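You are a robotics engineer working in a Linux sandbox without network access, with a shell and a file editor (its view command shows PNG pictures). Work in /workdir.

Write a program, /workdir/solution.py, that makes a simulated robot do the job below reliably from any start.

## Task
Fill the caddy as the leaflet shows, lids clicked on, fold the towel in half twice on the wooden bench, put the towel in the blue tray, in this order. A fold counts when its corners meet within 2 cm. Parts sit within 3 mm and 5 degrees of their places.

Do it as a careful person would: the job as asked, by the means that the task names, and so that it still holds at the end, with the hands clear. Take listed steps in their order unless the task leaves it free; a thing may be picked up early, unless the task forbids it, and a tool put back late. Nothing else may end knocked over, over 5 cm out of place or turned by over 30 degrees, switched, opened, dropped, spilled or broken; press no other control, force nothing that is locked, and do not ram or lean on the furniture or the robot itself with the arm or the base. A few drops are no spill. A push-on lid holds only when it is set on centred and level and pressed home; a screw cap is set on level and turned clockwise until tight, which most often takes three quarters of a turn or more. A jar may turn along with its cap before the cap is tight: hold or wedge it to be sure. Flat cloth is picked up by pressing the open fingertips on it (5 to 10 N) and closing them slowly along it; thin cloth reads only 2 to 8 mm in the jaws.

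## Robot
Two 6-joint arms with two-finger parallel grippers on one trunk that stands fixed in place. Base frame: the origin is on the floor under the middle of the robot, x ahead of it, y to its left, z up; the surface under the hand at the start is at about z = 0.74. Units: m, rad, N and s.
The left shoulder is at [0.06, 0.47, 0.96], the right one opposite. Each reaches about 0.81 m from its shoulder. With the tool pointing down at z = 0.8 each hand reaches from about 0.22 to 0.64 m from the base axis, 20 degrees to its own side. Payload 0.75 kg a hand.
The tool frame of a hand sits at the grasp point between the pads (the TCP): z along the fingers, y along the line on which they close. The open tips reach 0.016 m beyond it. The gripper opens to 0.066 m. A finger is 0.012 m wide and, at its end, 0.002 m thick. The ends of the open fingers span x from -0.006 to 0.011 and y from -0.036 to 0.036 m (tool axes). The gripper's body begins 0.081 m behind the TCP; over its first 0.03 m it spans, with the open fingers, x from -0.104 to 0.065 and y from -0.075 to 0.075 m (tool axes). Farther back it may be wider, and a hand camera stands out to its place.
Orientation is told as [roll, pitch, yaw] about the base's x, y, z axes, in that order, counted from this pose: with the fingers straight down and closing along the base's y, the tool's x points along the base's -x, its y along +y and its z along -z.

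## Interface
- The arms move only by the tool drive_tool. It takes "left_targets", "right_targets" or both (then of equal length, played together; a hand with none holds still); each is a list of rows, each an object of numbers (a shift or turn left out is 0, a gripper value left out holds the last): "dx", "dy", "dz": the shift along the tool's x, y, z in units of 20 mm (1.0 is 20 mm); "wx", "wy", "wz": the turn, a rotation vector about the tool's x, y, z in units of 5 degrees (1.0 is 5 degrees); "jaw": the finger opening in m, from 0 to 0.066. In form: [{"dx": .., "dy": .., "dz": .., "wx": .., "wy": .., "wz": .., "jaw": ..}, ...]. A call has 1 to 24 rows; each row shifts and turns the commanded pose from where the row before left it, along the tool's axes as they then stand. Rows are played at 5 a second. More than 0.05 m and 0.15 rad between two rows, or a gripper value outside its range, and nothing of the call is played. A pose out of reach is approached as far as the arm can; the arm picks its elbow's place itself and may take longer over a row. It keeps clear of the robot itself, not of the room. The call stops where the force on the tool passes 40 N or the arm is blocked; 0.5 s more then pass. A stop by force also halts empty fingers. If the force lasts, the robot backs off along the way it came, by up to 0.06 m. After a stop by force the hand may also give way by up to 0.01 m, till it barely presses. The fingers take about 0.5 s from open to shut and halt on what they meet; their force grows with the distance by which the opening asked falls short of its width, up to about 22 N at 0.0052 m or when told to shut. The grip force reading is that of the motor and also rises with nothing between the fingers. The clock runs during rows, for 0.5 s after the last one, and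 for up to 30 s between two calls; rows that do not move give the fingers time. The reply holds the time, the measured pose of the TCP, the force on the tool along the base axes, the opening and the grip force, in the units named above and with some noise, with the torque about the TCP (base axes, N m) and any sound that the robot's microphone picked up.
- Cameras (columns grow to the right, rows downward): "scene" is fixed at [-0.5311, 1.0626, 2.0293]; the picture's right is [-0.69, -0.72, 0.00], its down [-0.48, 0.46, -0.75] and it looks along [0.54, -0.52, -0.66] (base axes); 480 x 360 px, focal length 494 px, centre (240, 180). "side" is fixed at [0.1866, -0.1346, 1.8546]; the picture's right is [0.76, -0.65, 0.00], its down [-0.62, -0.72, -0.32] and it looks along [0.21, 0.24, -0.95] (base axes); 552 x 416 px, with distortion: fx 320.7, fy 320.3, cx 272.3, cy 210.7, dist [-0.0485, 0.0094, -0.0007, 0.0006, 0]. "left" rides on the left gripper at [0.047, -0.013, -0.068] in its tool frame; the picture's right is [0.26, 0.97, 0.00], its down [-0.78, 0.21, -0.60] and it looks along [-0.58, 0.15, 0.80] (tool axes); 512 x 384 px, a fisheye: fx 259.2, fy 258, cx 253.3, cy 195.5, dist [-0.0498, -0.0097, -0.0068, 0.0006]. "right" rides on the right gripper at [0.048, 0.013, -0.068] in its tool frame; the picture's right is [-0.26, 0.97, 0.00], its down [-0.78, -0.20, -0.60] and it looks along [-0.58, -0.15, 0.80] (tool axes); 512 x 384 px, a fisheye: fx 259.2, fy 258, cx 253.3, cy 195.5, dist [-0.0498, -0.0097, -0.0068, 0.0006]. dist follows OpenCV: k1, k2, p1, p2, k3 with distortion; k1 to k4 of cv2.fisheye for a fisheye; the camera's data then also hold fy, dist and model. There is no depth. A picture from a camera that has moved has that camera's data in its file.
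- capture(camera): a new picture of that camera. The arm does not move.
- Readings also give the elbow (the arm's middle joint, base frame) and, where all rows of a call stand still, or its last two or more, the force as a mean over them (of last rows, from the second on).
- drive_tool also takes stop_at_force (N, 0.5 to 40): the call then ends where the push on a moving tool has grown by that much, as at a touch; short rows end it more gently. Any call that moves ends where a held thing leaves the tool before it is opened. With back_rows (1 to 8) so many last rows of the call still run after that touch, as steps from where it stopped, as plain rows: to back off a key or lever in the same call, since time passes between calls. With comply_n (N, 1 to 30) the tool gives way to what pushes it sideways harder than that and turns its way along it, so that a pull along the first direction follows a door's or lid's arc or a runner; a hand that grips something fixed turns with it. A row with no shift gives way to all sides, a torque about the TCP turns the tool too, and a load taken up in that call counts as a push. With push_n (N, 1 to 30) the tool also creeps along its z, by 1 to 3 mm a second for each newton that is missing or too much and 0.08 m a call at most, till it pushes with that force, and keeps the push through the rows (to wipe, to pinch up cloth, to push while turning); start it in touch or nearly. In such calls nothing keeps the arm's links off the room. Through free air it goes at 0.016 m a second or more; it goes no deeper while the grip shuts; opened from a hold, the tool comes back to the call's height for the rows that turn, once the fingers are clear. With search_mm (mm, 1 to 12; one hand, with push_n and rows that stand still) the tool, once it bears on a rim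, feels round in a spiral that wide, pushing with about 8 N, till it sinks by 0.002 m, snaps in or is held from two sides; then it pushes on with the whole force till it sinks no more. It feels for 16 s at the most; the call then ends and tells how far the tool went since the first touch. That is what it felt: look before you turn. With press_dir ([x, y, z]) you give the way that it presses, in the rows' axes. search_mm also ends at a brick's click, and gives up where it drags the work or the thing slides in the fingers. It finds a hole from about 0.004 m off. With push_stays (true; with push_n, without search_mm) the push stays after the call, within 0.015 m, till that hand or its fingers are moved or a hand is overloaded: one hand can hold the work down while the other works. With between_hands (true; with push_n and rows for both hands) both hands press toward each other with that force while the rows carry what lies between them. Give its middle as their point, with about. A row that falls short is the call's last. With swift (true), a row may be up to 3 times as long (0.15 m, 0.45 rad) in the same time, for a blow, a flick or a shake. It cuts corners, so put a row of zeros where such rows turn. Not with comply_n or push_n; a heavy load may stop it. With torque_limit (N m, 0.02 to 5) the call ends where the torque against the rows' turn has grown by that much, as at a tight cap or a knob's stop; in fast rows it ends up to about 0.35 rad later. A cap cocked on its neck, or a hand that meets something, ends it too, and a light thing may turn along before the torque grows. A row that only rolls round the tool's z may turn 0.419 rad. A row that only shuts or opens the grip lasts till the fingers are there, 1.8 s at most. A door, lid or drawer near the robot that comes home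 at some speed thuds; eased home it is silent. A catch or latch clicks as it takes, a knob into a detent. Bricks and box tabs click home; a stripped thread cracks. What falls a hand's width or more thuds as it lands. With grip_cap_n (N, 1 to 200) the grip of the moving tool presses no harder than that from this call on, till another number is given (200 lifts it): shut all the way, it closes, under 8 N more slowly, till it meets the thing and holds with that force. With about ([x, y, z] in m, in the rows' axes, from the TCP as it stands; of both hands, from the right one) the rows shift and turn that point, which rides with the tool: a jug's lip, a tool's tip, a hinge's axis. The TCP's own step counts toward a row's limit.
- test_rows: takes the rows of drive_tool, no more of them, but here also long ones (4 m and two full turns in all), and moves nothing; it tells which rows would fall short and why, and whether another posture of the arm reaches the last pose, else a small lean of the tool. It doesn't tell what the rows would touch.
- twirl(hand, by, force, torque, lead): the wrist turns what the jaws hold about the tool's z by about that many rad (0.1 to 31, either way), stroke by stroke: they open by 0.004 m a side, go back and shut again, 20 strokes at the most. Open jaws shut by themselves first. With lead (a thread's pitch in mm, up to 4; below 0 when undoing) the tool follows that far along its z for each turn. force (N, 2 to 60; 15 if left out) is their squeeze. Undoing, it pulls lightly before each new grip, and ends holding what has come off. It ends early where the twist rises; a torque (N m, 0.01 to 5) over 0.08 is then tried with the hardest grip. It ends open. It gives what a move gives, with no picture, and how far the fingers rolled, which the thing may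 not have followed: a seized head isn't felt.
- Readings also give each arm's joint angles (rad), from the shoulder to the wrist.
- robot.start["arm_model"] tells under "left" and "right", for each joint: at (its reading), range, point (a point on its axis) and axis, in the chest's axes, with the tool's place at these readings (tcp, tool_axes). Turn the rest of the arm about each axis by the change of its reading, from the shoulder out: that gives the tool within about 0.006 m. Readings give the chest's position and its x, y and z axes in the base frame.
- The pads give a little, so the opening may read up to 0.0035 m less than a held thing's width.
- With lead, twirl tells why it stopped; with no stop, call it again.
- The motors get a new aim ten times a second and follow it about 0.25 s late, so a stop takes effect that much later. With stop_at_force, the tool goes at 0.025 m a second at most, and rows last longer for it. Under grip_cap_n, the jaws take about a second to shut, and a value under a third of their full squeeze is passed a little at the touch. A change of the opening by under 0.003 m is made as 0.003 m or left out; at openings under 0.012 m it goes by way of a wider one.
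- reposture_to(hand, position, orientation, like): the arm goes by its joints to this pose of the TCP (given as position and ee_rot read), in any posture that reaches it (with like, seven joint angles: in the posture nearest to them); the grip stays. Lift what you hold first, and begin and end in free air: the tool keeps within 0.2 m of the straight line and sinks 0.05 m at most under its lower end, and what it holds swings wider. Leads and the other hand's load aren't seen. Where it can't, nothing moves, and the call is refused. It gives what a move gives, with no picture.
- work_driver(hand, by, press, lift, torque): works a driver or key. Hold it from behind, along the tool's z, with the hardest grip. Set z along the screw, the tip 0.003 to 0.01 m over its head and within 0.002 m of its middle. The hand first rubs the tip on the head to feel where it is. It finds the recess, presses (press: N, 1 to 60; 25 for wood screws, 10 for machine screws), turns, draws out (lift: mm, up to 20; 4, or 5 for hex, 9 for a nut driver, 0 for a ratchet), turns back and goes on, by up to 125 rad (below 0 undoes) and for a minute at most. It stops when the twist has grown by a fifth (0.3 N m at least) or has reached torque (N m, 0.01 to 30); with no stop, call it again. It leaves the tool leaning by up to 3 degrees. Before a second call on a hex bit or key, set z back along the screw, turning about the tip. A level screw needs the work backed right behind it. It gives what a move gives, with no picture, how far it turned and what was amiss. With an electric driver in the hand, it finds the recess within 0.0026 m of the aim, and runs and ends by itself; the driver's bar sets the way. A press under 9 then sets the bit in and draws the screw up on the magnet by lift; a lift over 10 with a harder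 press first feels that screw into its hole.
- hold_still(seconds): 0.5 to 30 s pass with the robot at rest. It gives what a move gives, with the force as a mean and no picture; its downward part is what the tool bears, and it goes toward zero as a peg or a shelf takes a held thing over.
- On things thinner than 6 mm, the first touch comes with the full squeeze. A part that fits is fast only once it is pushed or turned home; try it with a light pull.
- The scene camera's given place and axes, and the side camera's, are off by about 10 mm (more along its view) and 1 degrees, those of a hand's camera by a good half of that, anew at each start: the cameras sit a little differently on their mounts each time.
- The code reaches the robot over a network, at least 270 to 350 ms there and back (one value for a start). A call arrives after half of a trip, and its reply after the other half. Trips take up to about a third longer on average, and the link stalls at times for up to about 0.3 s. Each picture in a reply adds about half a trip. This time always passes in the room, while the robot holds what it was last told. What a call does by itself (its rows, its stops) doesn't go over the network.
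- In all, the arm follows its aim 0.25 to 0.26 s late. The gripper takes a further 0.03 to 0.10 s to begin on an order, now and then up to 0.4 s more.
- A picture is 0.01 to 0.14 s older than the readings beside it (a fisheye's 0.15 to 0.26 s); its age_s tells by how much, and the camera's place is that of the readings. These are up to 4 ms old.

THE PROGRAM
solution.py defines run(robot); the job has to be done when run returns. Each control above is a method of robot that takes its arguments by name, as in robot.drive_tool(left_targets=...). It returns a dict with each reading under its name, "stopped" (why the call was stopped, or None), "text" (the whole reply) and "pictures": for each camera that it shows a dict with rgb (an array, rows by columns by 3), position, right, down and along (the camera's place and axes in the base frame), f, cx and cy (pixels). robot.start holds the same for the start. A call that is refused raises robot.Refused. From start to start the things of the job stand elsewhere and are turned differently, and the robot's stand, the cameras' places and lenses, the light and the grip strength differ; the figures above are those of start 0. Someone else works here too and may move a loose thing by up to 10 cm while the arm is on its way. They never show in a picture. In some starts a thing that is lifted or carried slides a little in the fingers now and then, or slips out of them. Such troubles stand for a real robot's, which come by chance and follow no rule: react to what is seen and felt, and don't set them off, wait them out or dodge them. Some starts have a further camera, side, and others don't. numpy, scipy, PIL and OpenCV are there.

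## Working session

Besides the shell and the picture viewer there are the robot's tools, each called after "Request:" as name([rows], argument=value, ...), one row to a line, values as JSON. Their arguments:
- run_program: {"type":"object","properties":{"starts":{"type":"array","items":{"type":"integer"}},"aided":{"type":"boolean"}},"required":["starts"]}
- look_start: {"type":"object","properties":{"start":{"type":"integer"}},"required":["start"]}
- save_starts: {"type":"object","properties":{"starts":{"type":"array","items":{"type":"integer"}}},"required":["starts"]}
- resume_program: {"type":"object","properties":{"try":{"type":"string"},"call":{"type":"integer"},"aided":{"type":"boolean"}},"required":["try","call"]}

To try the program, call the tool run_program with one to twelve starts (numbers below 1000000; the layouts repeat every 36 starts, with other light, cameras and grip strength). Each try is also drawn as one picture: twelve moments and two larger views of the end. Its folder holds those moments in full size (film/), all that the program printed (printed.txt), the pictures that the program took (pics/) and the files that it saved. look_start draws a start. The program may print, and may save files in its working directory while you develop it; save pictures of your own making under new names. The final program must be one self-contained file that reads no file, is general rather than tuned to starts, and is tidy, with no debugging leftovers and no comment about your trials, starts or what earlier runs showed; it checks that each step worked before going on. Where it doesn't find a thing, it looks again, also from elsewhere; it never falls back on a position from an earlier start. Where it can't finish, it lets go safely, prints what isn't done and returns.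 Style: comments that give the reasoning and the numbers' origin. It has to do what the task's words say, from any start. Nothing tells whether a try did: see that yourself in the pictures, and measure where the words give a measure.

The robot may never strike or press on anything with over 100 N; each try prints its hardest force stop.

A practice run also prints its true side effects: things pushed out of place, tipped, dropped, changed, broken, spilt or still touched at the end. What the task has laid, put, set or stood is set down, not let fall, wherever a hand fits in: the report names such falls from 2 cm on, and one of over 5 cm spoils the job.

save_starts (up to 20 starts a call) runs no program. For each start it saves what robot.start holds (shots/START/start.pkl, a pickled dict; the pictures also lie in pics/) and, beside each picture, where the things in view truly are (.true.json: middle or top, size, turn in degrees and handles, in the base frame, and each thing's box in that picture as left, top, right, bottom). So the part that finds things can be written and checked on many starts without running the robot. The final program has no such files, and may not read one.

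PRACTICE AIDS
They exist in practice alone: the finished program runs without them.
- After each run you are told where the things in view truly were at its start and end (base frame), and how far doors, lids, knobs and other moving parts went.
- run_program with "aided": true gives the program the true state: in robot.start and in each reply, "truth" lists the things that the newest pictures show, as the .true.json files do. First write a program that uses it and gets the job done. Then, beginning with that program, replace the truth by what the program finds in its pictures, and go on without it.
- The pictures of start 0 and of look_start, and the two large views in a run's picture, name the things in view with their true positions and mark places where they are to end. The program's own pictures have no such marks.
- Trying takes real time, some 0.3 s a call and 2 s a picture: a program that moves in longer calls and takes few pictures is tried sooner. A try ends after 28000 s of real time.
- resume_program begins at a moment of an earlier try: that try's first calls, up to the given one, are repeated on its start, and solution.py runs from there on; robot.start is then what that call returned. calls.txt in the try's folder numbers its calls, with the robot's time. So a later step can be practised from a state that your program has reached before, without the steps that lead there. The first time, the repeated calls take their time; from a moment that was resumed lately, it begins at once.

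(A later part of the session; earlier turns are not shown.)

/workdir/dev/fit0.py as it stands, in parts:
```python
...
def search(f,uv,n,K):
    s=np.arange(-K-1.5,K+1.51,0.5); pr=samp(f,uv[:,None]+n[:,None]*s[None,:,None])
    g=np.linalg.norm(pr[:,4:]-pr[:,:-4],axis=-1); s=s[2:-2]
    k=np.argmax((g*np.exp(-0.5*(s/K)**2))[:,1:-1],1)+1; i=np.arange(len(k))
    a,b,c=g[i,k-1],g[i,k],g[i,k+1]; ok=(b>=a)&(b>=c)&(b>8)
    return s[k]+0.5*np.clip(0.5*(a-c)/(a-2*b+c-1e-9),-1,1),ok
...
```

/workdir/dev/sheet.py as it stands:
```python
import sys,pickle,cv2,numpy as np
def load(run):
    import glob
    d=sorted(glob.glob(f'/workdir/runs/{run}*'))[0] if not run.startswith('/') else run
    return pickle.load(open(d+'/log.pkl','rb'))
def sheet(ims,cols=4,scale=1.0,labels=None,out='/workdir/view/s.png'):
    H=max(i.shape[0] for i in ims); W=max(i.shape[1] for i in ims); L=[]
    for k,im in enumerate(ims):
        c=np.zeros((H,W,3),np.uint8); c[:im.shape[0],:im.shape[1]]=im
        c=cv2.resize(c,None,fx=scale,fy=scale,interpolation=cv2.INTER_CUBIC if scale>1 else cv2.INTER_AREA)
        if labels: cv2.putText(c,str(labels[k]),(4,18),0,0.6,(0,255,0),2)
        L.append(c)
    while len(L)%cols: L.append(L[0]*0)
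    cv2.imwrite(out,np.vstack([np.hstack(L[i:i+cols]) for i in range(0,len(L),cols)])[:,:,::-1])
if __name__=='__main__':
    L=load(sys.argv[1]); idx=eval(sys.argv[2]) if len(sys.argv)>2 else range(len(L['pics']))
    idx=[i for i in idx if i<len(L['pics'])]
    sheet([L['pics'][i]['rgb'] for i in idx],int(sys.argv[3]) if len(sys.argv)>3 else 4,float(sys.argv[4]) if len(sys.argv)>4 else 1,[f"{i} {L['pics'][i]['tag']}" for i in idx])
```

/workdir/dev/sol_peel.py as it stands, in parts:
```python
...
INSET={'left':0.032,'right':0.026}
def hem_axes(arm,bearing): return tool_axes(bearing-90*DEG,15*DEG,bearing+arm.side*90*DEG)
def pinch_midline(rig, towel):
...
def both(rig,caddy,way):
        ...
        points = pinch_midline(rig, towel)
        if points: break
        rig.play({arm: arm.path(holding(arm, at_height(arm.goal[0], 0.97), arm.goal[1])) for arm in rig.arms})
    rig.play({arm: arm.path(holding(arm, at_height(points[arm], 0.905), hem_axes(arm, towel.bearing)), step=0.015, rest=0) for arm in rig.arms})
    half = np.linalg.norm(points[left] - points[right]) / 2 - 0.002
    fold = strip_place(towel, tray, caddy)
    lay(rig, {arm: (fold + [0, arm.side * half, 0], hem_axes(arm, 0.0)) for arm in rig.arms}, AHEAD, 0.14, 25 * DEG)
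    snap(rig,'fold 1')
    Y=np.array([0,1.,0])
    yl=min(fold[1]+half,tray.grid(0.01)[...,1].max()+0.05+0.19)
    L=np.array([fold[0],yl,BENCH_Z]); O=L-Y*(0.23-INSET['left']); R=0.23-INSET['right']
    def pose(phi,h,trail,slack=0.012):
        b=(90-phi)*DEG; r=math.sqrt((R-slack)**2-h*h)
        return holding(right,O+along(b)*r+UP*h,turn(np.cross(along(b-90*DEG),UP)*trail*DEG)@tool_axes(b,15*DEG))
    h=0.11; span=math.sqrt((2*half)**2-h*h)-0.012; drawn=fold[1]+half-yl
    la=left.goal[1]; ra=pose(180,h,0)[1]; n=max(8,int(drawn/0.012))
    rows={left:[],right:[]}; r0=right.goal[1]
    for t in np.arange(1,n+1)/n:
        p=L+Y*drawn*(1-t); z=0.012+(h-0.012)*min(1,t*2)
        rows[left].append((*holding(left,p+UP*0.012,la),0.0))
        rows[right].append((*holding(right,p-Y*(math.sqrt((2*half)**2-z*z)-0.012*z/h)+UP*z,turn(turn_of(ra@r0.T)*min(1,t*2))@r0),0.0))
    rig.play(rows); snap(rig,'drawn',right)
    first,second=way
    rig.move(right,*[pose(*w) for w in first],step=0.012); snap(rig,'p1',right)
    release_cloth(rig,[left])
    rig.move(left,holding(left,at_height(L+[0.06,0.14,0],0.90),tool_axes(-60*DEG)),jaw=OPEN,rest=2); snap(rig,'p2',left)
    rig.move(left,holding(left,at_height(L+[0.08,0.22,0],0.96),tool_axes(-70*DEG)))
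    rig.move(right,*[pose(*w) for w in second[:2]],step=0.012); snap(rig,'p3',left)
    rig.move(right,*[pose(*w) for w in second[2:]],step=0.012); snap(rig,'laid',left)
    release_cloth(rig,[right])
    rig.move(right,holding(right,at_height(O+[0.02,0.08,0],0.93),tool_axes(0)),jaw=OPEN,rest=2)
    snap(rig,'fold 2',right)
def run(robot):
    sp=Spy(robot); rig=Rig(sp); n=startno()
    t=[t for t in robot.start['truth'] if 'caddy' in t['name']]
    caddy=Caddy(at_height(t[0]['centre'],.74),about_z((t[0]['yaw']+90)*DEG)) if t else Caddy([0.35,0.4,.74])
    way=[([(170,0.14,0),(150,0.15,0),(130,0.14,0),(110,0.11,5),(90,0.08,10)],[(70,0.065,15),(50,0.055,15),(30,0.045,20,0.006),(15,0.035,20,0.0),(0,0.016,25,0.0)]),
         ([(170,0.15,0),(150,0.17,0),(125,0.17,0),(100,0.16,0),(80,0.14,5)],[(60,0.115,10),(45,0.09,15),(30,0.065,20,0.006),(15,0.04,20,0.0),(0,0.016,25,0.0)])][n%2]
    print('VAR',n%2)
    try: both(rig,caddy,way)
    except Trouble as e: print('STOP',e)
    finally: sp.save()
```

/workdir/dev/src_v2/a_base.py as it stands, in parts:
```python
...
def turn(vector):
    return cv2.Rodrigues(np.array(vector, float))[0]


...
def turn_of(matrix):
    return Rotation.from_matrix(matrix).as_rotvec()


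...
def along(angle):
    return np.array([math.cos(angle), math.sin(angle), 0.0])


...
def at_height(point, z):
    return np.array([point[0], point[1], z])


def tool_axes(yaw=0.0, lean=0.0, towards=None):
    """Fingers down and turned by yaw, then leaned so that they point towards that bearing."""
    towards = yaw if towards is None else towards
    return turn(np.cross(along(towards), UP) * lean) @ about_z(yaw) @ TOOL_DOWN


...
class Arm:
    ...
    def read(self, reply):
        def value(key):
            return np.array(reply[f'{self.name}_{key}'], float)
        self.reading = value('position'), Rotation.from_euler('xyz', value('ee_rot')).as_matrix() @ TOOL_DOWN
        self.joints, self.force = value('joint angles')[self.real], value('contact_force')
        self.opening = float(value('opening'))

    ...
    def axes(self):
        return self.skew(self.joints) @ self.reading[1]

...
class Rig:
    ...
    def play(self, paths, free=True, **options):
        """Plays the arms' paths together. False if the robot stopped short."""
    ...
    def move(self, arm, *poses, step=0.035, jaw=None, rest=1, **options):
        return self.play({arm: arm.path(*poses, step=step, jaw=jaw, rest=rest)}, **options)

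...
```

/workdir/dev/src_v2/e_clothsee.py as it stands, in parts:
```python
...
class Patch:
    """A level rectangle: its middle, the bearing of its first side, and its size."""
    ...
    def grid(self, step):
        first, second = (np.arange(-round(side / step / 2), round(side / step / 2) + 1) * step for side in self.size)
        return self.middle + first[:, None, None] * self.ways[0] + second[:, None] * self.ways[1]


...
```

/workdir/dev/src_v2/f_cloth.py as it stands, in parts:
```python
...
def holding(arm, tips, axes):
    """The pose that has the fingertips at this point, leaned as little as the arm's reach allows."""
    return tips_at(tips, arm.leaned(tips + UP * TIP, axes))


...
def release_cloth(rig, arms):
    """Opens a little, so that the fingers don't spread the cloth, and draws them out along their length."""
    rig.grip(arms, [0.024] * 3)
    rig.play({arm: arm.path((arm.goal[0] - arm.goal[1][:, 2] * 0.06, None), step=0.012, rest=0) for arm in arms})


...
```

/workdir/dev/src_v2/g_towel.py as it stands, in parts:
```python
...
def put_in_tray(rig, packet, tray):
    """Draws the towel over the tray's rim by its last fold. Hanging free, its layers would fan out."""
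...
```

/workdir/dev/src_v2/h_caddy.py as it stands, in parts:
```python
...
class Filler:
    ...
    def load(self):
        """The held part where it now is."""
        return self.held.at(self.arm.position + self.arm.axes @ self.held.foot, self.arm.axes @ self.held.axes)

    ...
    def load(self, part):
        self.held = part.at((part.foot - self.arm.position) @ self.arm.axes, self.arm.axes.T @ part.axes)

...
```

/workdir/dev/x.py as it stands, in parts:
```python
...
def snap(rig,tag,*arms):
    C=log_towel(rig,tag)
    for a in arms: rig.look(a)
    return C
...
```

```bash
cd /workdir; for d in runs/052*; do grep -v "touch\|shut" $d/out.txt | cut -c1-200 | head -24; done; cat dev/tv.py
```

```text
VAR 0
inset left 0.03750000000000002
inset right 0.0185
[25] right hand out of reach, approached as far as the arm can: row 23 (row 23: joint 6 at its end (1 is at the shoulder); short by 0.022 m and 0.035 rad)
[26] fold 1 corners [[463, -195, 742], [475, -187, 741], [462, 274, 742], [460, 267, 741]] top 0.78 open 0.5 d01 14 d23 7 d03 462 d12 461 
[28] drawn corners [[337, -300, 746], [351, -291, 747], [460, 49, 742], [457, 43, 741]] top 0.86 open 0.41 d01 16 d23 6 d03 363 d12 357 
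[32] p1 corners [[501, -300, 753], [499, -304, 753], [460, 49, 742], [457, 42, 741]] top 0.821 open 0.38 d01 4 d23 7 d03 345 d12 355 
[37] p2 corners [[502, -299, 753], [499, -303, 753], [460, 49, 742], [457, 42, 741]] top 0.822 open 0.38 d01 5 d23 7 d03 344 d12 354 
[41] p3 corners [[553, -153, 750], [554, -159, 747], [460, 49, 742], [457, 42, 741]] top 0.803 open 0.36 d01 6 d23 7 d03 217 d12 228 
[44] laid corners [[481, 18, 749], [487, 15, 746], [459, 49, 742], [457, 43, 741]] top 0.78 open 0.29 d01 7 d23 6 d03 35 d12 44 
[49] fold 2 corners [[483, 17, 746], [487, 15, 745], [459, 49, 742], [457, 42, 741]] top 0.78 open 0.29 d01 4 d23 7 d03 36 d12 44 
VAR 1
inset left 0.03750000000000002
inset right 0.0215
[25] right hand out of reach, approached as far as the arm can: row 24 (row 24: joint 6 at its end (1 is at the shoulder); short by 0.014 m and 0.052 rad)
[26] fold 1 corners [[450, -185, 741], [467, -177, 741], [460, 285, 742], [458, 276, 741]] top 0.786 open 0.5 d01 18 d23 9 d03 461 d12 462 
[28] drawn corners [[378, -379, 746], [407, -377, 746], [465, 53, 742], [462, 43, 741]] top 0.874 open 0.41 d01 29 d23 10 d03 430 d12 433 
[32] p1 corners [[530, -200, 774], [529, -205, 772], [465, 52, 742], [462, 43, 741]] top 0.894 open 0.36 d01 5 d23 9 d03 254 d12 266 
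[37] p2 corners [[531, -197, 774], [530, -203, 771], [465, 52, 742], [462, 43, 741]] top 0.894 open 0.37 d01 6 d23 9 d03 251 d12 264 
[41] p3 corners [[544, -59, 742], [544, -64, 741], [465, 52, 742], [462, 43, 741]] top 0.849 open 0.34 d01 5 d23 9 d03 130 d12 140 
[44] laid corners [[460, 71, 743], [463, 69, 743], [451, 64, 742], [450, 54, 741]] top 0.775 open 0.27 d01 3 d23 10 d03 19 d12 13 
[49] fold 2 corners [[461, 70, 743], [463, 68, 743], [451, 64, 742], [450, 54, 741]] top 0.767 open 0.27 d01 2 d23 10 d03 19 d12 12 
# towel pictures of runs: tv.py "run run" "tag|tag" cam cols scale
import sys,re
from sheet import *
ims=[];lab=[]
for run in sys.argv[1].split():
    P=load(run)['pics']; first=[i for i,p in enumerate(P) if p['tag']==(sys.argv[6] if len(sys.argv)>6 else 'start')]; first=first[0] if first else 0
    for i,p in enumerate(P):
        if i>=first and re.fullmatch(sys.argv[2],p['tag']) and p['cam'] in sys.argv[3].split():
            im=p['rgb']
            if p['cam'] in('scene','side'):
                t=[t for t in p['truth'] if t['name']=='towel']
                if t and 'box' in t[0]:
                    b=np.array(t[0]['box']); c=(b[:2]+b[2:])//2; r=max(40,(b[2:]-b[:2]).max()*0.62); x0=int(np.clip(c[0]-r*4/3,0,im.shape[1]-r*8/3)); y0=int(np.clip(c[1]-r,0,im.shape[0]-2*r)); x0,y0=max(x0,0),max(y0,0)
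                    im=cv2.resize(im[y0:int(y0+2*r),x0:int(x0+r*8/3)],(512,384),interpolation=cv2.INTER_CUBIC)
            ims.append(im); lab.append(f"{run.split('start')[-1]} {p['call']} {p['tag']}")
sheet(ims,int(sys.argv[4]),float(sys.argv[5]),lab); print(len(ims))
```

```bash
cd /workdir/dev; python tv.py "052_start128 052_start129" "fold 1|drawn|p1|p3|laid|fold 2" "scene" 6 0.62 "fold 1"
```

```text
12
```

View /workdir/view/s.png

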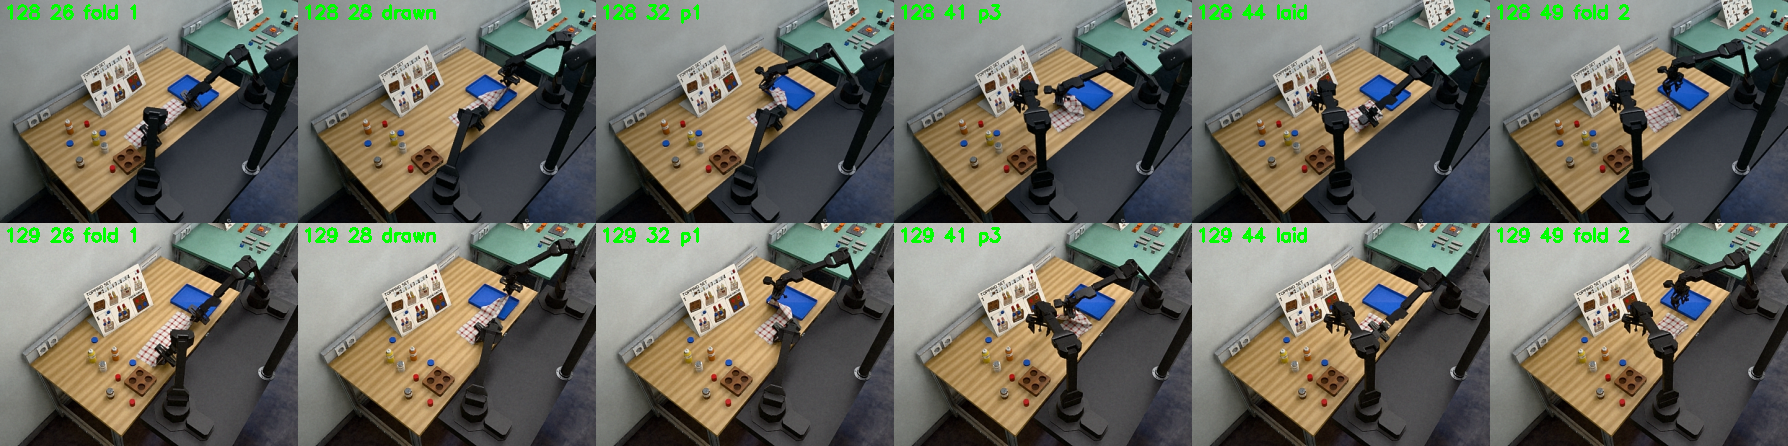

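```bash
cd /workdir/dev; python tv.py "052_start128 052_start129" "p2|p3|laid|fold 2" "left right" 4 0.9 "fold 1"
```

```text
8
```

View /workdir/view/s.png

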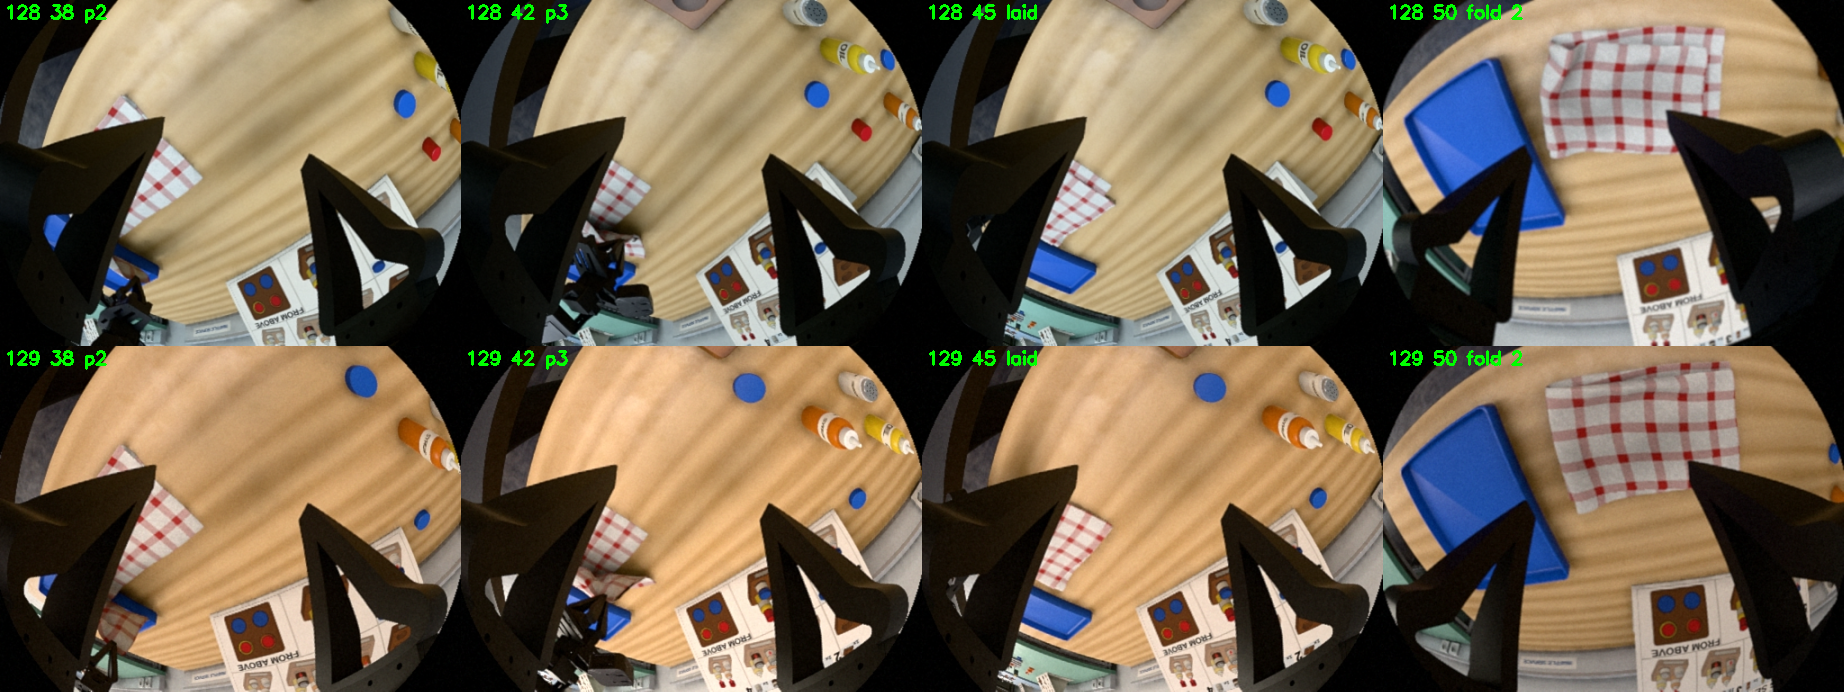

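```bash
cd /workdir; python -c "
import pickle,numpy as np
for n in (128,129):
  L=pickle.load(open(f'runs/052_start{n}/log.pkl','rb'))
  for i,c in enumerate(L['log']):
    r=c['reply']
    if i>=22 and c['name']=='drive_tool': print(i+1,np.degrees(r['right_joint angles']).round(0),np.round(r['right_position'],3),np.degrees(r['right_ee_rot']).round(0),r['right_opening'],r['right_contact_force'],'L',np.round(r['left_position'],3),r['left_opening'],r['stopped'] or '')
"; cat dev/dl.py | head -30
```

```text
23 [ 47.  38.   0.  61. -14.  91. 142.] [ 0.434 -0.141  0.92 ] [  5. -16. -95.] 0.0018 [0.5, 1.2, -3.6] L [0.452 0.246 0.918] 0.0023 
24 [ 41.  50.   0.  37. -17.  94. 133.] [ 0.521 -0.141  0.927] [ 11. -13. -94.] 0.0018 [-12.1, -10.4, -3.6] L [0.522 0.244 0.928] 0.0023 
25 [ 62.  32.   0. 104. -33.  50. 175.] [ 0.33  -0.144  0.786] [ 22. -12. -93.] 0.0021 [4.8, 9.1, -3.4] L [0.323 0.242 0.778] 0.0023 
27 [ 39.   3.   0. 128. -18.  55. 140.] [ 0.313 -0.332  0.867] [  6. -14. -91.] 0.0021 [4.5, 4.5, -3.0] L [0.315 0.038 0.763] 0.0023 
30 [ 43.  38.   0.  80. -24.  58.  56.] [ 0.487 -0.173  0.831] [-11. -18.   1.] 0.0023 [-6.3, -6.7, 1.8] L [0.314 0.036 0.762] 0.0023 
31 [ 43.  40.   0.  78. -25.  59.  53.] [ 0.492 -0.164  0.827] [-12. -18.   4.] 0.0023 [-7.7, -7.2, 1.3] L [0.314 0.036 0.762] 0.0023 
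34 [ 43.  40.   0.  78. -25.  59.  53.] [ 0.492 -0.164  0.827] [-12. -18.   4.] 0.0023 [-5.9, -5.2, 0.8] L [0.316 0.037 0.764] 0.0239 
35 [ 43.  40.   0.  78. -25.  59.  53.] [ 0.492 -0.163  0.827] [-12. -18.   4.] 0.0023 [-5.2, -6.1, 0.9] L [0.293 0.017 0.817] 0.0242 
36 [ 43.  40.   0.  78. -25.  59.  53.] [ 0.492 -0.163  0.828] [-12. -18.   4.] 0.0023 [-5.2, -4.6, 1.1] L [0.386 0.174 0.922] 0.066 
39 [ 43.  40.   0.  78. -25.  59.  53.] [ 0.492 -0.163  0.827] [-12. -18.   4.] 0.0023 [-3.8, -4.2, 1.7] L [0.399 0.255 0.979] 0.066 
40 [ 54.  47.   0.  69. -27.  53.  25.] [ 0.456 -0.046  0.809] [-19. -17.  46.] 0.0023 [-6.2, -9.1, 2.5] L [0.4   0.254 0.98 ] 0.066 
43 [ 69.  44.   0.  86. -41.  29.   6.] [0.319 0.037 0.77 ] [-29. -14.  99.] 0.0023 [4.1, 8.3, -4.7] L [0.4   0.254 0.981] 0.066 
46 [ 69.  44.   0.  86. -40.  29.   6.] [0.318 0.038 0.771] [-29. -14.  99.] 0.0242 [2.1, 5.0, -3.3] L [0.4   0.254 0.981] 0.066 
47 [ 72.  34.   0.  94. -39.  32.   6.] [0.29  0.022 0.823] [-29. -14.  99.] 0.0242 [2.4, 8.1, -4.1] L [0.4   0.254 0.981] 0.066 
48 [56. 24.  0. 78. -4. 76. 56.] [ 0.34  -0.081  0.946] [-0. -4.  0.] 0.066 [0.5, 0.6, -4.1] L [0.4   0.254 0.982] 0.066 
23 [ 43.  40.   0.  57.  -6.  92. 135.] [ 0.445 -0.14   0.919] [ -2. -10. -91.] 0.0022 [-0.3, 0.6, -4.7] L [0.456 0.251 0.92 ] 0.002 
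24 [ 38.  48.   0.  39.  -7.  91. 129.] [ 0.523 -0.141  0.927] [  5.  -5. -91.] 0.0022 [-14.8, -9.6, -2.3] L [0.524 0.25  0.927] 0.002 
25 [ 61.  32.   0. 105. -27.  49. 175.] [ 0.317 -0.147  0.778] [ 18. -10. -96.] 0.0022 [2.4, 5.5, 0.1] L [0.314 0.248 0.773] 0.002 
27 [ 33.   3.   0. 127.  -9.  56. 132.] [ 0.317 -0.334  0.869] [  1.  -9. -94.] 0.0022 [6.0, 5.3, -0.9] L [0.316 0.037 0.76 ] 0.002 
30 [ 43.  28.   0.  85. -10.  58.  39.] [ 0.447 -0.146  0.889] [ -1. -13.   8.] 0.0022 [-7.1, -7.2, -0.4] L [0.316 0.035 0.76 ] 0.002 
31 [ 43.  28.   0.  85. -10.  58.  39.] [ 0.447 -0.145  0.889] [ -1. -13.   9.] 0.0022 [-7.0, -7.3, -1.1] L [0.316 0.035 0.76 ] 0.002 
34 [ 43.  28.   0.  85. -10.  58.  39.] [ 0.447 -0.145  0.889] [ -1. -13.   9.] 0.0022 [-4.1, -4.2, -0.4] L [0.316 0.035 0.761] 0.0238 
35 [ 43.  28.   0.  85. -10.  58.  39.] [ 0.447 -0.144  0.889] [ -1. -13.   9.] 0.0022 [-4.2, -4.2, -0.5] L [0.291 0.016 0.817] 0.024 
36 [ 43.  28.   0.  85. -10.  58.  39.] [ 0.447 -0.144  0.889] [ -1. -13.   9.] 0.0022 [-3.2, -4.0, 0.4] L [0.384 0.175 0.922] 0.0658 
39 [ 43.  28.   0.  85. -10.  58.  39.] [ 0.447 -0.144  0.889] [ -1. -13.   9.] 0.0022 [-3.0, -3.1, 0.5] L [0.403 0.254 0.977] 0.0658 
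40 [ 53.  41.   0.  71. -15.  55.  15.] [ 0.436 -0.043  0.844] [-10. -15.  46.] 0.0022 [-6.5, -9.1, 1.4] L [0.403 0.255 0.977] 0.0658 
43 [ 67.  44.   0.  85. -28.  29.  -0.] [0.319 0.037 0.77 ] [-22. -17.  93.] 0.0022 [4.3, 9.0, -4.0] L [0.404 0.255 0.978] 0.0658 
46 [ 68.  44.   0.  85. -28.  29.  -0.] [0.318 0.037 0.771] [-23. -17.  93.] 0.0242 [4.7, 9.0, -4.1] L [0.404 0.255 0.978] 0.0658 
47 [ 70.  34.   0.  92. -27.  33.  -0.] [0.29  0.022 0.823] [-22. -17.  94.] 0.0242 [4.6, 8.5, -4.6] L [0.404 0.254 0.979] 0.0658 
48 [52. 25.  0. 78.  6. 76. 51.] [ 0.342 -0.084  0.944] [ 5.  3. -1.] 0.0658 [0.3, 1.2, -3.9] L [0.404 0.255 0.979] 0.0658 
import sys,re,glob,numpy as np
# corner shifts between two tags
for d in sorted(glob.glob(f'/workdir/runs/{sys.argv[1]}*'),key=lambda d:int(re.search(r'start(\d+)',d)[1])):
    last=None; txt=''
    for l in open(d+'/out.txt'):
        m=re.match(r'\[(\d+)\] (.*) corners (\[\[.*\]\]) top (\S+) open (\S+)',l)
        if m:
            C=np.array(eval(m[3]))
            if re.fullmatch(sys.argv[2],m[2]) and last is not None: print(d.split('start')[-1],txt,'| bottom R,L',(C-last)[0][:2],(C-last)[3][:2],'top R,L',(C-last)[1][:2],(C-last)[2][:2]); txt=''
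            last=C
        elif re.search('jaw [0-9]|VAR',l): txt+=' '+l.strip()[:40]
```

```bash
cd /workdir; python - <<'E'
s=open('dev/sol_peel.py').read()
s=s.replace("def hem_axes(arm,bearing): return tool_axes(bearing-90*DEG,15*DEG,bearing+arm.side*90*DEG)","def hem_axes(arm,bearing): return tool_axes(bearing-90*DEG,15*DEG if arm.side>0 else 0,bearing+arm.side*90*DEG)")
i=s.index("    Y=np.array([0,1.,0])"); j=s.index("def run(robot)")
s=s[:i]+'''    Y=np.array([0,1.,0])
    yl=min(fold[1]+half,tray.grid(0.01)[...,1].max()+0.05+0.19)
    L=np.array([fold[0],yl,BENCH_Z])
    def pose(u,v,h,yaw,trail=0):
        b=yaw*DEG
        return holding(right,L+AHEAD*u-Y*v+UP*h,turn(np.cross(along(b-90*DEG),UP)*trail*DEG)@tool_axes(b))
    def tip(tag): print('tip',tag,((right.position+right.axes[:,2]*TIP)*1000).round().astype(int).tolist(),np.degrees(right.joints[5]).round(),right.opening)
    tip('fold 1')
    h=0.11; drawn=fold[1]+half-yl; (first,second),u0=way
    la=left.goal[1]; ra=pose(0,0.35,h,-90)[1]; n=max(8,int(drawn/0.012))
    rows={left:[],right:[]}; r0=right.goal[1]
    for t in np.arange(1,n+1)/n:
        k=min(1,t*2); p=L+Y*drawn*(1-t); z=0.012+(h-0.012)*k; u=u0*k
        rows[left].append((*holding(left,p+UP*0.012,la),0.0))
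        rows[right].append((*holding(right,p+AHEAD*u-Y*(math.sqrt((2*half)**2-z*z-u*u)-0.012*z/h)+UP*z,turn(turn_of(ra@r0.T)*k)@r0),0.0))
    rig.play(rows); snap(rig,'drawn',right); tip('drawn')
    rig.move(right,*[pose(*w) for w in first],step=0.012); snap(rig,'p1',right); tip('p1')
    release_cloth(rig,[left])
    rig.move(left,holding(left,at_height(L+[0.03,0.13,0],0.90),tool_axes(-40*DEG)),jaw=OPEN,rest=2); snap(rig,'p2',left)
    rig.move(left,holding(left,at_height(L+[0.05,0.23,0],0.96),tool_axes(-10*DEG)))
    rig.move(right,*[pose(*w) for w in second[:2]],step=0.012); snap(rig,'p3',left,right); tip('p3')
    rig.move(right,*[pose(*w) for w in second[2:-1]],step=0.012); snap(rig,'p4',left,right); tip('p4')
    rig.move(right,pose(*second[-1]),step=0.012); snap(rig,'laid',left); tip('laid')
    release_cloth(rig,[right])
    packet=Patch(L+[0.06,-0.085,0.002],0,PACKET)
    rig.move(right,holding(right,at_height(packet.middle-AHEAD*0.04,0.93),tool_axes(0)),jaw=OPEN,rest=2)
    snap(rig,'fold 2',right)
    put_in_tray(rig,packet,tray)
'''+s[j:]
i=s.index("    way=[([(170"); j=s.index("    finally")
s=s[:i]+'''    ways=[([(0.045,0.30,0.165,-70),(0.075,0.25,0.17,-35),(0.105,0.215,0.16,-10),(0.13,0.175,0.14,10,5)],[(0.133,0.12,0.115,30,10),(0.12,0.078,0.09,45,15),(0.094,0.036,0.065,60,20),(0.052,0.005,0.04,75,20),(0,-0.005,0.016,90,25)]),
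          ([(0.07,0.32,0.16,-70),(0.12,0.25,0.18,-35),(0.16,0.17,0.17,10)],[(0.17,0.07,0.145,55),(0.15,0.005,0.125,90),(0.105,-0.006,0.10,90,5),(0.05,-0.006,0.045,90,12),(0,-0.006,0.016,90,25)])]
    print('VAR',n%2,n//2%2)
    try: both(rig,caddy,(ways[n%2],[0,0.07][n//2%2]))
    except Trouble as e: print('STOP',e)
'''+s[j:]
open('dev/sol_peel.py','w').write(s)
E
cp dev/sol_peel.py solution.py
cat > dev/pk.py <<'E'
import sys,re,glob,numpy as np
# peel summary: static corner drift, corner relative to the tips, result
f=lambda v:','.join(str(int(round(x))) for x in v)
for d in sorted(glob.glob(f'/workdir/runs/{sys.argv[1]}*'),key=lambda d:int(re.search(r'start(\d+)',d)[1])):
    C={};T={};top={};o=d.split('start')[-1]; ex=''
    for l in open(d+'/out.txt'):
        m=re.match(r'\[(\d+)\] (.*) corners (\[\[.*\]\]) top (\S+)',l)
        if m: C[m[2]]=np.array(eval(m[3])); top[m[2]]=float(m[4])*1000-740
        m=re.match(r'tip (.*) (\[.*\])',l)
        if m: T[m[1]]=np.array(eval(m[2]))
        if re.search('VAR',l): o+=' '+l.strip()[4:]
        if re.search('STOP|out of reach',l): ex+=' !'+l.strip()[:60]
        if 'four jaw' in l: ex+=' j%.1f'%(1000*float(l.split()[2]))
    st=lambda t:C[t][2:,:2].mean(0); mv=lambda t:C[t][:2].mean(0)
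    if 'fold 1' in C: c=C['fold 1']; o+=f" f1 {f((c[1]-c[0])[:2])} {f((c[2]-c[3])[:2])}"
    tags=[t for t in('p1','p3','p4','laid','fold 2') if t in C]
    if 'drawn' in C: o+=f" st {f(st('drawn'))} "+' '.join(f(st(t)-st('drawn')) for t in tags)
    o+=' len '+' '.join('%.0f'%np.linalg.norm(mv(t)-T[t]) for t in T if t in C)
    for t in('p3','p4'):
        if t in C: o+=f" |{t} {f(mv(t)[:2]-st(t))}"
    for t in('fold 2','in tray'):
        if t in C: c=C[t]; o+=f" |{t} "+' '.join(f((c[i]-c[3])[:2]) for i in range(3))+f" S={max(np.linalg.norm(a-b) for a in c for b in c):.0f} top {top[t]:.0f}"
    print(o+ex[:150])
E
```

```text
(no output)
```

Request:
run_program(starts=[130,131,132,133], aided=true)

```text
start 130: the program ran to its end; ended at 141 s after 77 calls; force stops 0; side effects: none; picture: runs/053_start130/film.png
truly, at the start (base frame, m): topping caddy middle [0.393, 0.335, 0.755], turned -90.0 degrees; syrup bottle middle [0.577, 0.313, 0.799], turned 71.0 degrees; oil bottle middle [0.533, 0.416, 0.799], turned -102.0 degrees; sugar shaker middle [0.674, 0.29, 0.772], turned -31.0 degrees; cocoa shaker middle [0.591, 0.566, 0.772], turned 3.0 degrees; bottle lid middle [0.664, 0.438, 0.757], turned 148.0 degrees; bottle lid middle [0.5, 0.282, 0.757], turned -155.0 degrees; shaker lid middle [0.436, 0.478, 0.747], turned -43.0 degrees; shaker lid middle [0.329, 0.489, 0.747], turned 170.0 degrees; towel middle [0.547, 0.004, 0.741], its own corners [[0.371, -0.221, 0.741], [0.688, -0.239, 0.741], [0.717, 0.22, 0.741], [0.401, 0.239, 0.743]], 100% lying open; wooden bench top [0.61, 0.0, 0.74], turned -90.0 degrees; blue tray top [0.465, -0.365, 0.745], turned -90.0 degrees; blue tray middle [0.465, -0.365, 0.755], turned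 -90.0 degrees
truly, at the end (base frame, m): topping caddy middle [0.393, 0.335, 0.755], turned -90.0 degrees; syrup bottle middle [0.577, 0.313, 0.799], turned 71.0 degrees; oil bottle middle [0.533, 0.416, 0.799], turned -102.0 degrees; sugar shaker middle [0.674, 0.29, 0.772], turned -31.0 degrees; cocoa shaker middle [0.591, 0.566, 0.772], turned 3.0 degrees; bottle lid middle [0.664, 0.438, 0.757], turned 148.0 degrees; bottle lid middle [0.5, 0.282, 0.757], turned -155.0 degrees; shaker lid middle [0.436, 0.478, 0.747], turned -43.0 degrees; shaker lid middle [0.329, 0.489, 0.747], turned 170.0 degrees; towel middle [0.449, -0.381, 0.753], its own corners [[0.557, -0.311, 0.746], [0.545, -0.291, 0.746], [0.52, -0.272, 0.748], [0.516, -0.271, 0.746]], 26% lying open; wooden bench top [0.61, 0.0, 0.74], turned -90.0 degrees; blue tray top [0.465, -0.365, 0.745], turned -90.0 degrees; blue tray middle [0.465, -0.365, 0.755], turned -90.0 degrees

start 131: the program ran to its end; ended at 143 s after 77 calls; force stops 0; side effects: none; picture: runs/053_start131/film.png
truly, at the start (base frame, m): topping caddy middle [0.337, 0.391, 0.755], turned -115.0 degrees; syrup bottle middle [0.501, 0.315, 0.799], turned 178.0 degrees; oil bottle middle [0.544, 0.429, 0.799], turned 169.0 degrees; sugar shaker middle [0.476, 0.516, 0.772], turned -165.0 degrees; cocoa shaker middle [0.68, 0.481, 0.772], turned 81.0 degrees; bottle lid middle [0.615, 0.453, 0.757], turned 131.0 degrees; bottle lid middle [0.361, 0.568, 0.757], turned 73.0 degrees; shaker lid middle [0.422, 0.59, 0.747], turned -1.0 degrees; shaker lid middle [0.645, 0.374, 0.747], turned -52.0 degrees; towel middle [0.477, 0.062, 0.741], its own corners [[0.305, -0.166, 0.741], [0.622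, -0.179, 0.741], [0.642, 0.281, 0.741], [0.327, 0.295, 0.743]], 100% lying open; wooden bench top [0.56, 0.05, 0.74], turned -90.0 degrees; blue tray top [0.415, -0.315, 0.745], turned -90.0 degrees; blue tray middle [0.415, -0.315, 0.755], turned -90.0 degrees
truly, at the end (base frame, m): topping caddy middle [0.337, 0.391, 0.755], turned -115.0 degrees; syrup bottle middle [0.501, 0.315, 0.799], turned 178.0 degrees; oil bottle middle [0.544, 0.429, 0.799], turned 169.0 degrees; sugar shaker middle [0.476, 0.516, 0.772], turned -165.0 degrees; cocoa shaker middle [0.68, 0.481, 0.772], turned 81.0 degrees; bottle lid middle [0.615, 0.453, 0.757], turned 131.0 degrees; bottle lid middle [0.361, 0.568, 0.757], turned 73.0 degrees; shaker lid middle [0.422, 0.59, 0.747], turned -1.0 degrees; shaker lid middle [0.645, 0.374, 0.747], turned -52.0 degrees; towel middle [0.399, -0.321, 0.753], its own corners [[0.475, -0.212, 0.772], [0.473, -0.248, 0.746], [0.453, -0.222, 0.747], [0.457, -0.227, 0.746]], 26% lying open; wooden bench top [0.56, 0.05, 0.74], turned -90.0 degrees; blue tray top [0.415, -0.315, 0.745], turned -90.0 degrees; blue tray middle [0.415, -0.315, 0.755], turned -90.0 degrees; topping set leaflet middle [0.657, 0.068, 0.873], turned -64.0 degrees

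start 132: the program ran to its end; ended at 149 s after 78 calls; force stops 0; side effects: none; picture: runs/053_start132/film.png
truly, at the start (base frame, m): topping caddy middle [0.322, 0.382, 0.755], turned -76.0 degrees; syrup bottle middle [0.412, 0.57, 0.799], turned -17.0 degrees; oil bottle middle [0.551, 0.331, 0.799], turned -62.0 degrees; sugar shaker middle [0.69, 0.475, 0.772], turned -8.0 degrees; cocoa shaker middle [0.598, 0.421, 0.772], turned 142.0 degrees; bottle lid middle [0.703, 0.409, 0.757], turned 116.0 degrees; bottle lid middle [0.53, 0.427, 0.757], turned 87.0 degrees; shaker lid middle [0.622, 0.587, 0.747], turned 4.0 degrees; shaker lid middle [0.678, 0.307, 0.747], turned 139.0 degrees; towel middle [0.452, 0.054, 0.741], its own corners [[0.286, -0.179, 0.741], [0.604, -0.183, 0.741], [0.611, 0.279, 0.741], [0.294, 0.282, 0.743]], 100% lying open; wooden bench top [0.56, 0.05, 0.74], turned -90.0 degrees; blue tray top [0.415, -0.315, 0.745], turned -90.0 degrees; blue tray middle [0.415, -0.315, 0.755], turned -90.0 degrees
truly, at the end (base frame, m): topping caddy middle [0.322, 0.382, 0.755], turned -76.0 degrees; syrup bottle middle [0.412, 0.57, 0.799], turned -17.0 degrees; oil bottle middle [0.551, 0.331, 0.799], turned -62.0 degrees; sugar shaker middle [0.69, 0.475, 0.772], turned -8.0 degrees; cocoa shaker middle [0.598, 0.421, 0.772], turned 142.0 degrees; bottle lid middle [0.703, 0.409, 0.757], turned 116.0 degrees; bottle lid middle [0.53, 0.427, 0.757], turned 87.0 degrees; shaker lid middle [0.622, 0.587, 0.747], turned 4.0 degrees; shaker lid middle [0.678, 0.307, 0.747], turned 139.0 degrees; towel middle [0.382, -0.329, 0.754], its own corners [[0.45, -0.212, 0.746], [0.452, -0.214, 0.746], [0.441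, -0.227, 0.748], [0.442, -0.229, 0.746]], 24% lying open; wooden bench top [0.56, 0.05, 0.74], turned -90.0 degrees; blue tray top [0.415, -0.315, 0.745], turned -90.0 degrees; blue tray middle [0.415, -0.315, 0.755], turned -90.0 degrees

start 133: the program ran to its end; ended at 132 s after 73 calls; force stops 0; side effects: none; picture: runs/053_start133/film.png
truly, at the start (base frame, m): topping caddy middle [0.358, 0.368, 0.755], turned -86.0 degrees; syrup bottle middle [0.743, 0.449, 0.799], turned -123.0 degrees; oil bottle middle [0.589, 0.397, 0.799], turned -176.0 degrees; sugar shaker middle [0.635, 0.475, 0.772], turned 48.0 degrees; cocoa shaker middle [0.34, 0.549, 0.772], turned 158.0 degrees; bottle lid middle [0.564, 0.576, 0.757], turned -1.0 degrees; bottle lid middle [0.473, 0.363, 0.757], turned -87.0 degrees; shaker lid middle [0.493, 0.545, 0.747], turned -47.0 degrees; shaker lid middle [0.667, 0.552, 0.747], turned 90.0 degrees; towel middle [0.474, 0.072, 0.741], its own corners [[0.303, -0.157, 0.741], [0.619, -0.169, 0.741], [0.64, 0.291, 0.741], [0.325, 0.298, 0.754]], 100% lying open; wooden bench top [0.56, 0.05, 0.74], turned -90.0 degrees; blue tray top [0.415, -0.315, 0.745], turned -90.0 degrees; blue tray middle [0.415, -0.315, 0.755], turned -90.0 degrees; topping set leaflet middle [0.751, 0.082, 0.873], turned -98.0 degrees
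truly, at the end (base frame, m): topping caddy middle [0.358, 0.368, 0.755], turned -86.0 degrees; syrup bottle middle [0.743, 0.449, 0.799], turned -123.0 degrees; oil bottle middle [0.589, 0.397, 0.799], turned -176.0 degrees; sugar shaker middle [0.635, 0.475, 0.772], turned 48.0 degrees; cocoa shaker middle [0.34, 0.549, 0.772], turned 158.0 degrees; bottle lid middle [0.564, 0.576, 0.757], turned -1.0 degrees; bottle lid middle [0.473, 0.363, 0.757], turned -87.0 degrees; shaker lid middle [0.493, 0.545, 0.747], turned -47.0 degrees; shaker lid middle [0.667, 0.552, 0.747], turned 90.0 degrees; towel middle [0.385, -0.028, 0.747], its own corners [[0.457, 0.094, 0.743], [0.456, 0.094, 0.741], [0.45, 0.053, 0.742], [0.448, 0.047, 0.741]], 27% lying open; wooden bench top [0.56, 0.05, 0.74], turned -90.0 degrees; blue tray top [0.415, -0.315, 0.745], turned -90.0 degrees; blue tray middle [0.415, -0.315, 0.755], turned -90.0 degrees; topping set leaflet middle [0.751, 0.082, 0.873], turned -98.0 degrees
```

```bash
cd /workdir; python dev/pk.py 053; cd dev;  python tv.py "053_start130 053_start131 053_start132 053_start133" "p3|p4|fold 2|in tray" "right" 4 0.8 "fold 1"
```

```text
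130 0 1 f1 10,5 2,6 st 490,27 2,-5 2,-5 2,-5 2,-5 2,-5 len 151 123 149 136 146 148 |p3 93,-159 |p4 73,-48 |fold 2 26,-6 30,-9 1,6 S=33 top 26 |in tray 41,-40 29,-20 4,-1 S=57 top 63 ![25] right hand out of reach, approached as far as the arm c j5.4
131 1 1 f1 12,19 -1,5 st 456,72 0,0 0,0 0,0 -12,4 -12,4 len 138 118 145 128 120 130 |p3 57,-18 |p4 32,-10 |fold 2 6,34 7,-29 -6,6 S=63 top 38 |in tray 18,15 16,-21 -4,5 S=44 top 40 ![25] right hand out of reach, approached as far as the arm c j3.0
132 0 0 f1 10,7 0,7 st 456,46 0,0 0,0 0,0 -2,1 -2,1 len 133 121 143 129 135 141 |p3 79,-101 |p4 52,-12 |fold 2 8,38 10,33 0,7 S=39 top 30 |in tray 8,17 10,15 -1,2 S=19 top 59 ![25] right hand out of reach, approached as far as the arm c j3.4
133 1 0 f1 10,5 2,5 st 458,46 0,0 0,0 0,0 -9,4 -9,4 len 142 119 146 136 135 143 |p3 66,21 |p4 42,32 |fold 2 9,47 8,47 2,6 S=48 top 38 ![25] right hand out of reach, approached as far as the arm c !STOP the folded towel cannot be picked up
15
```

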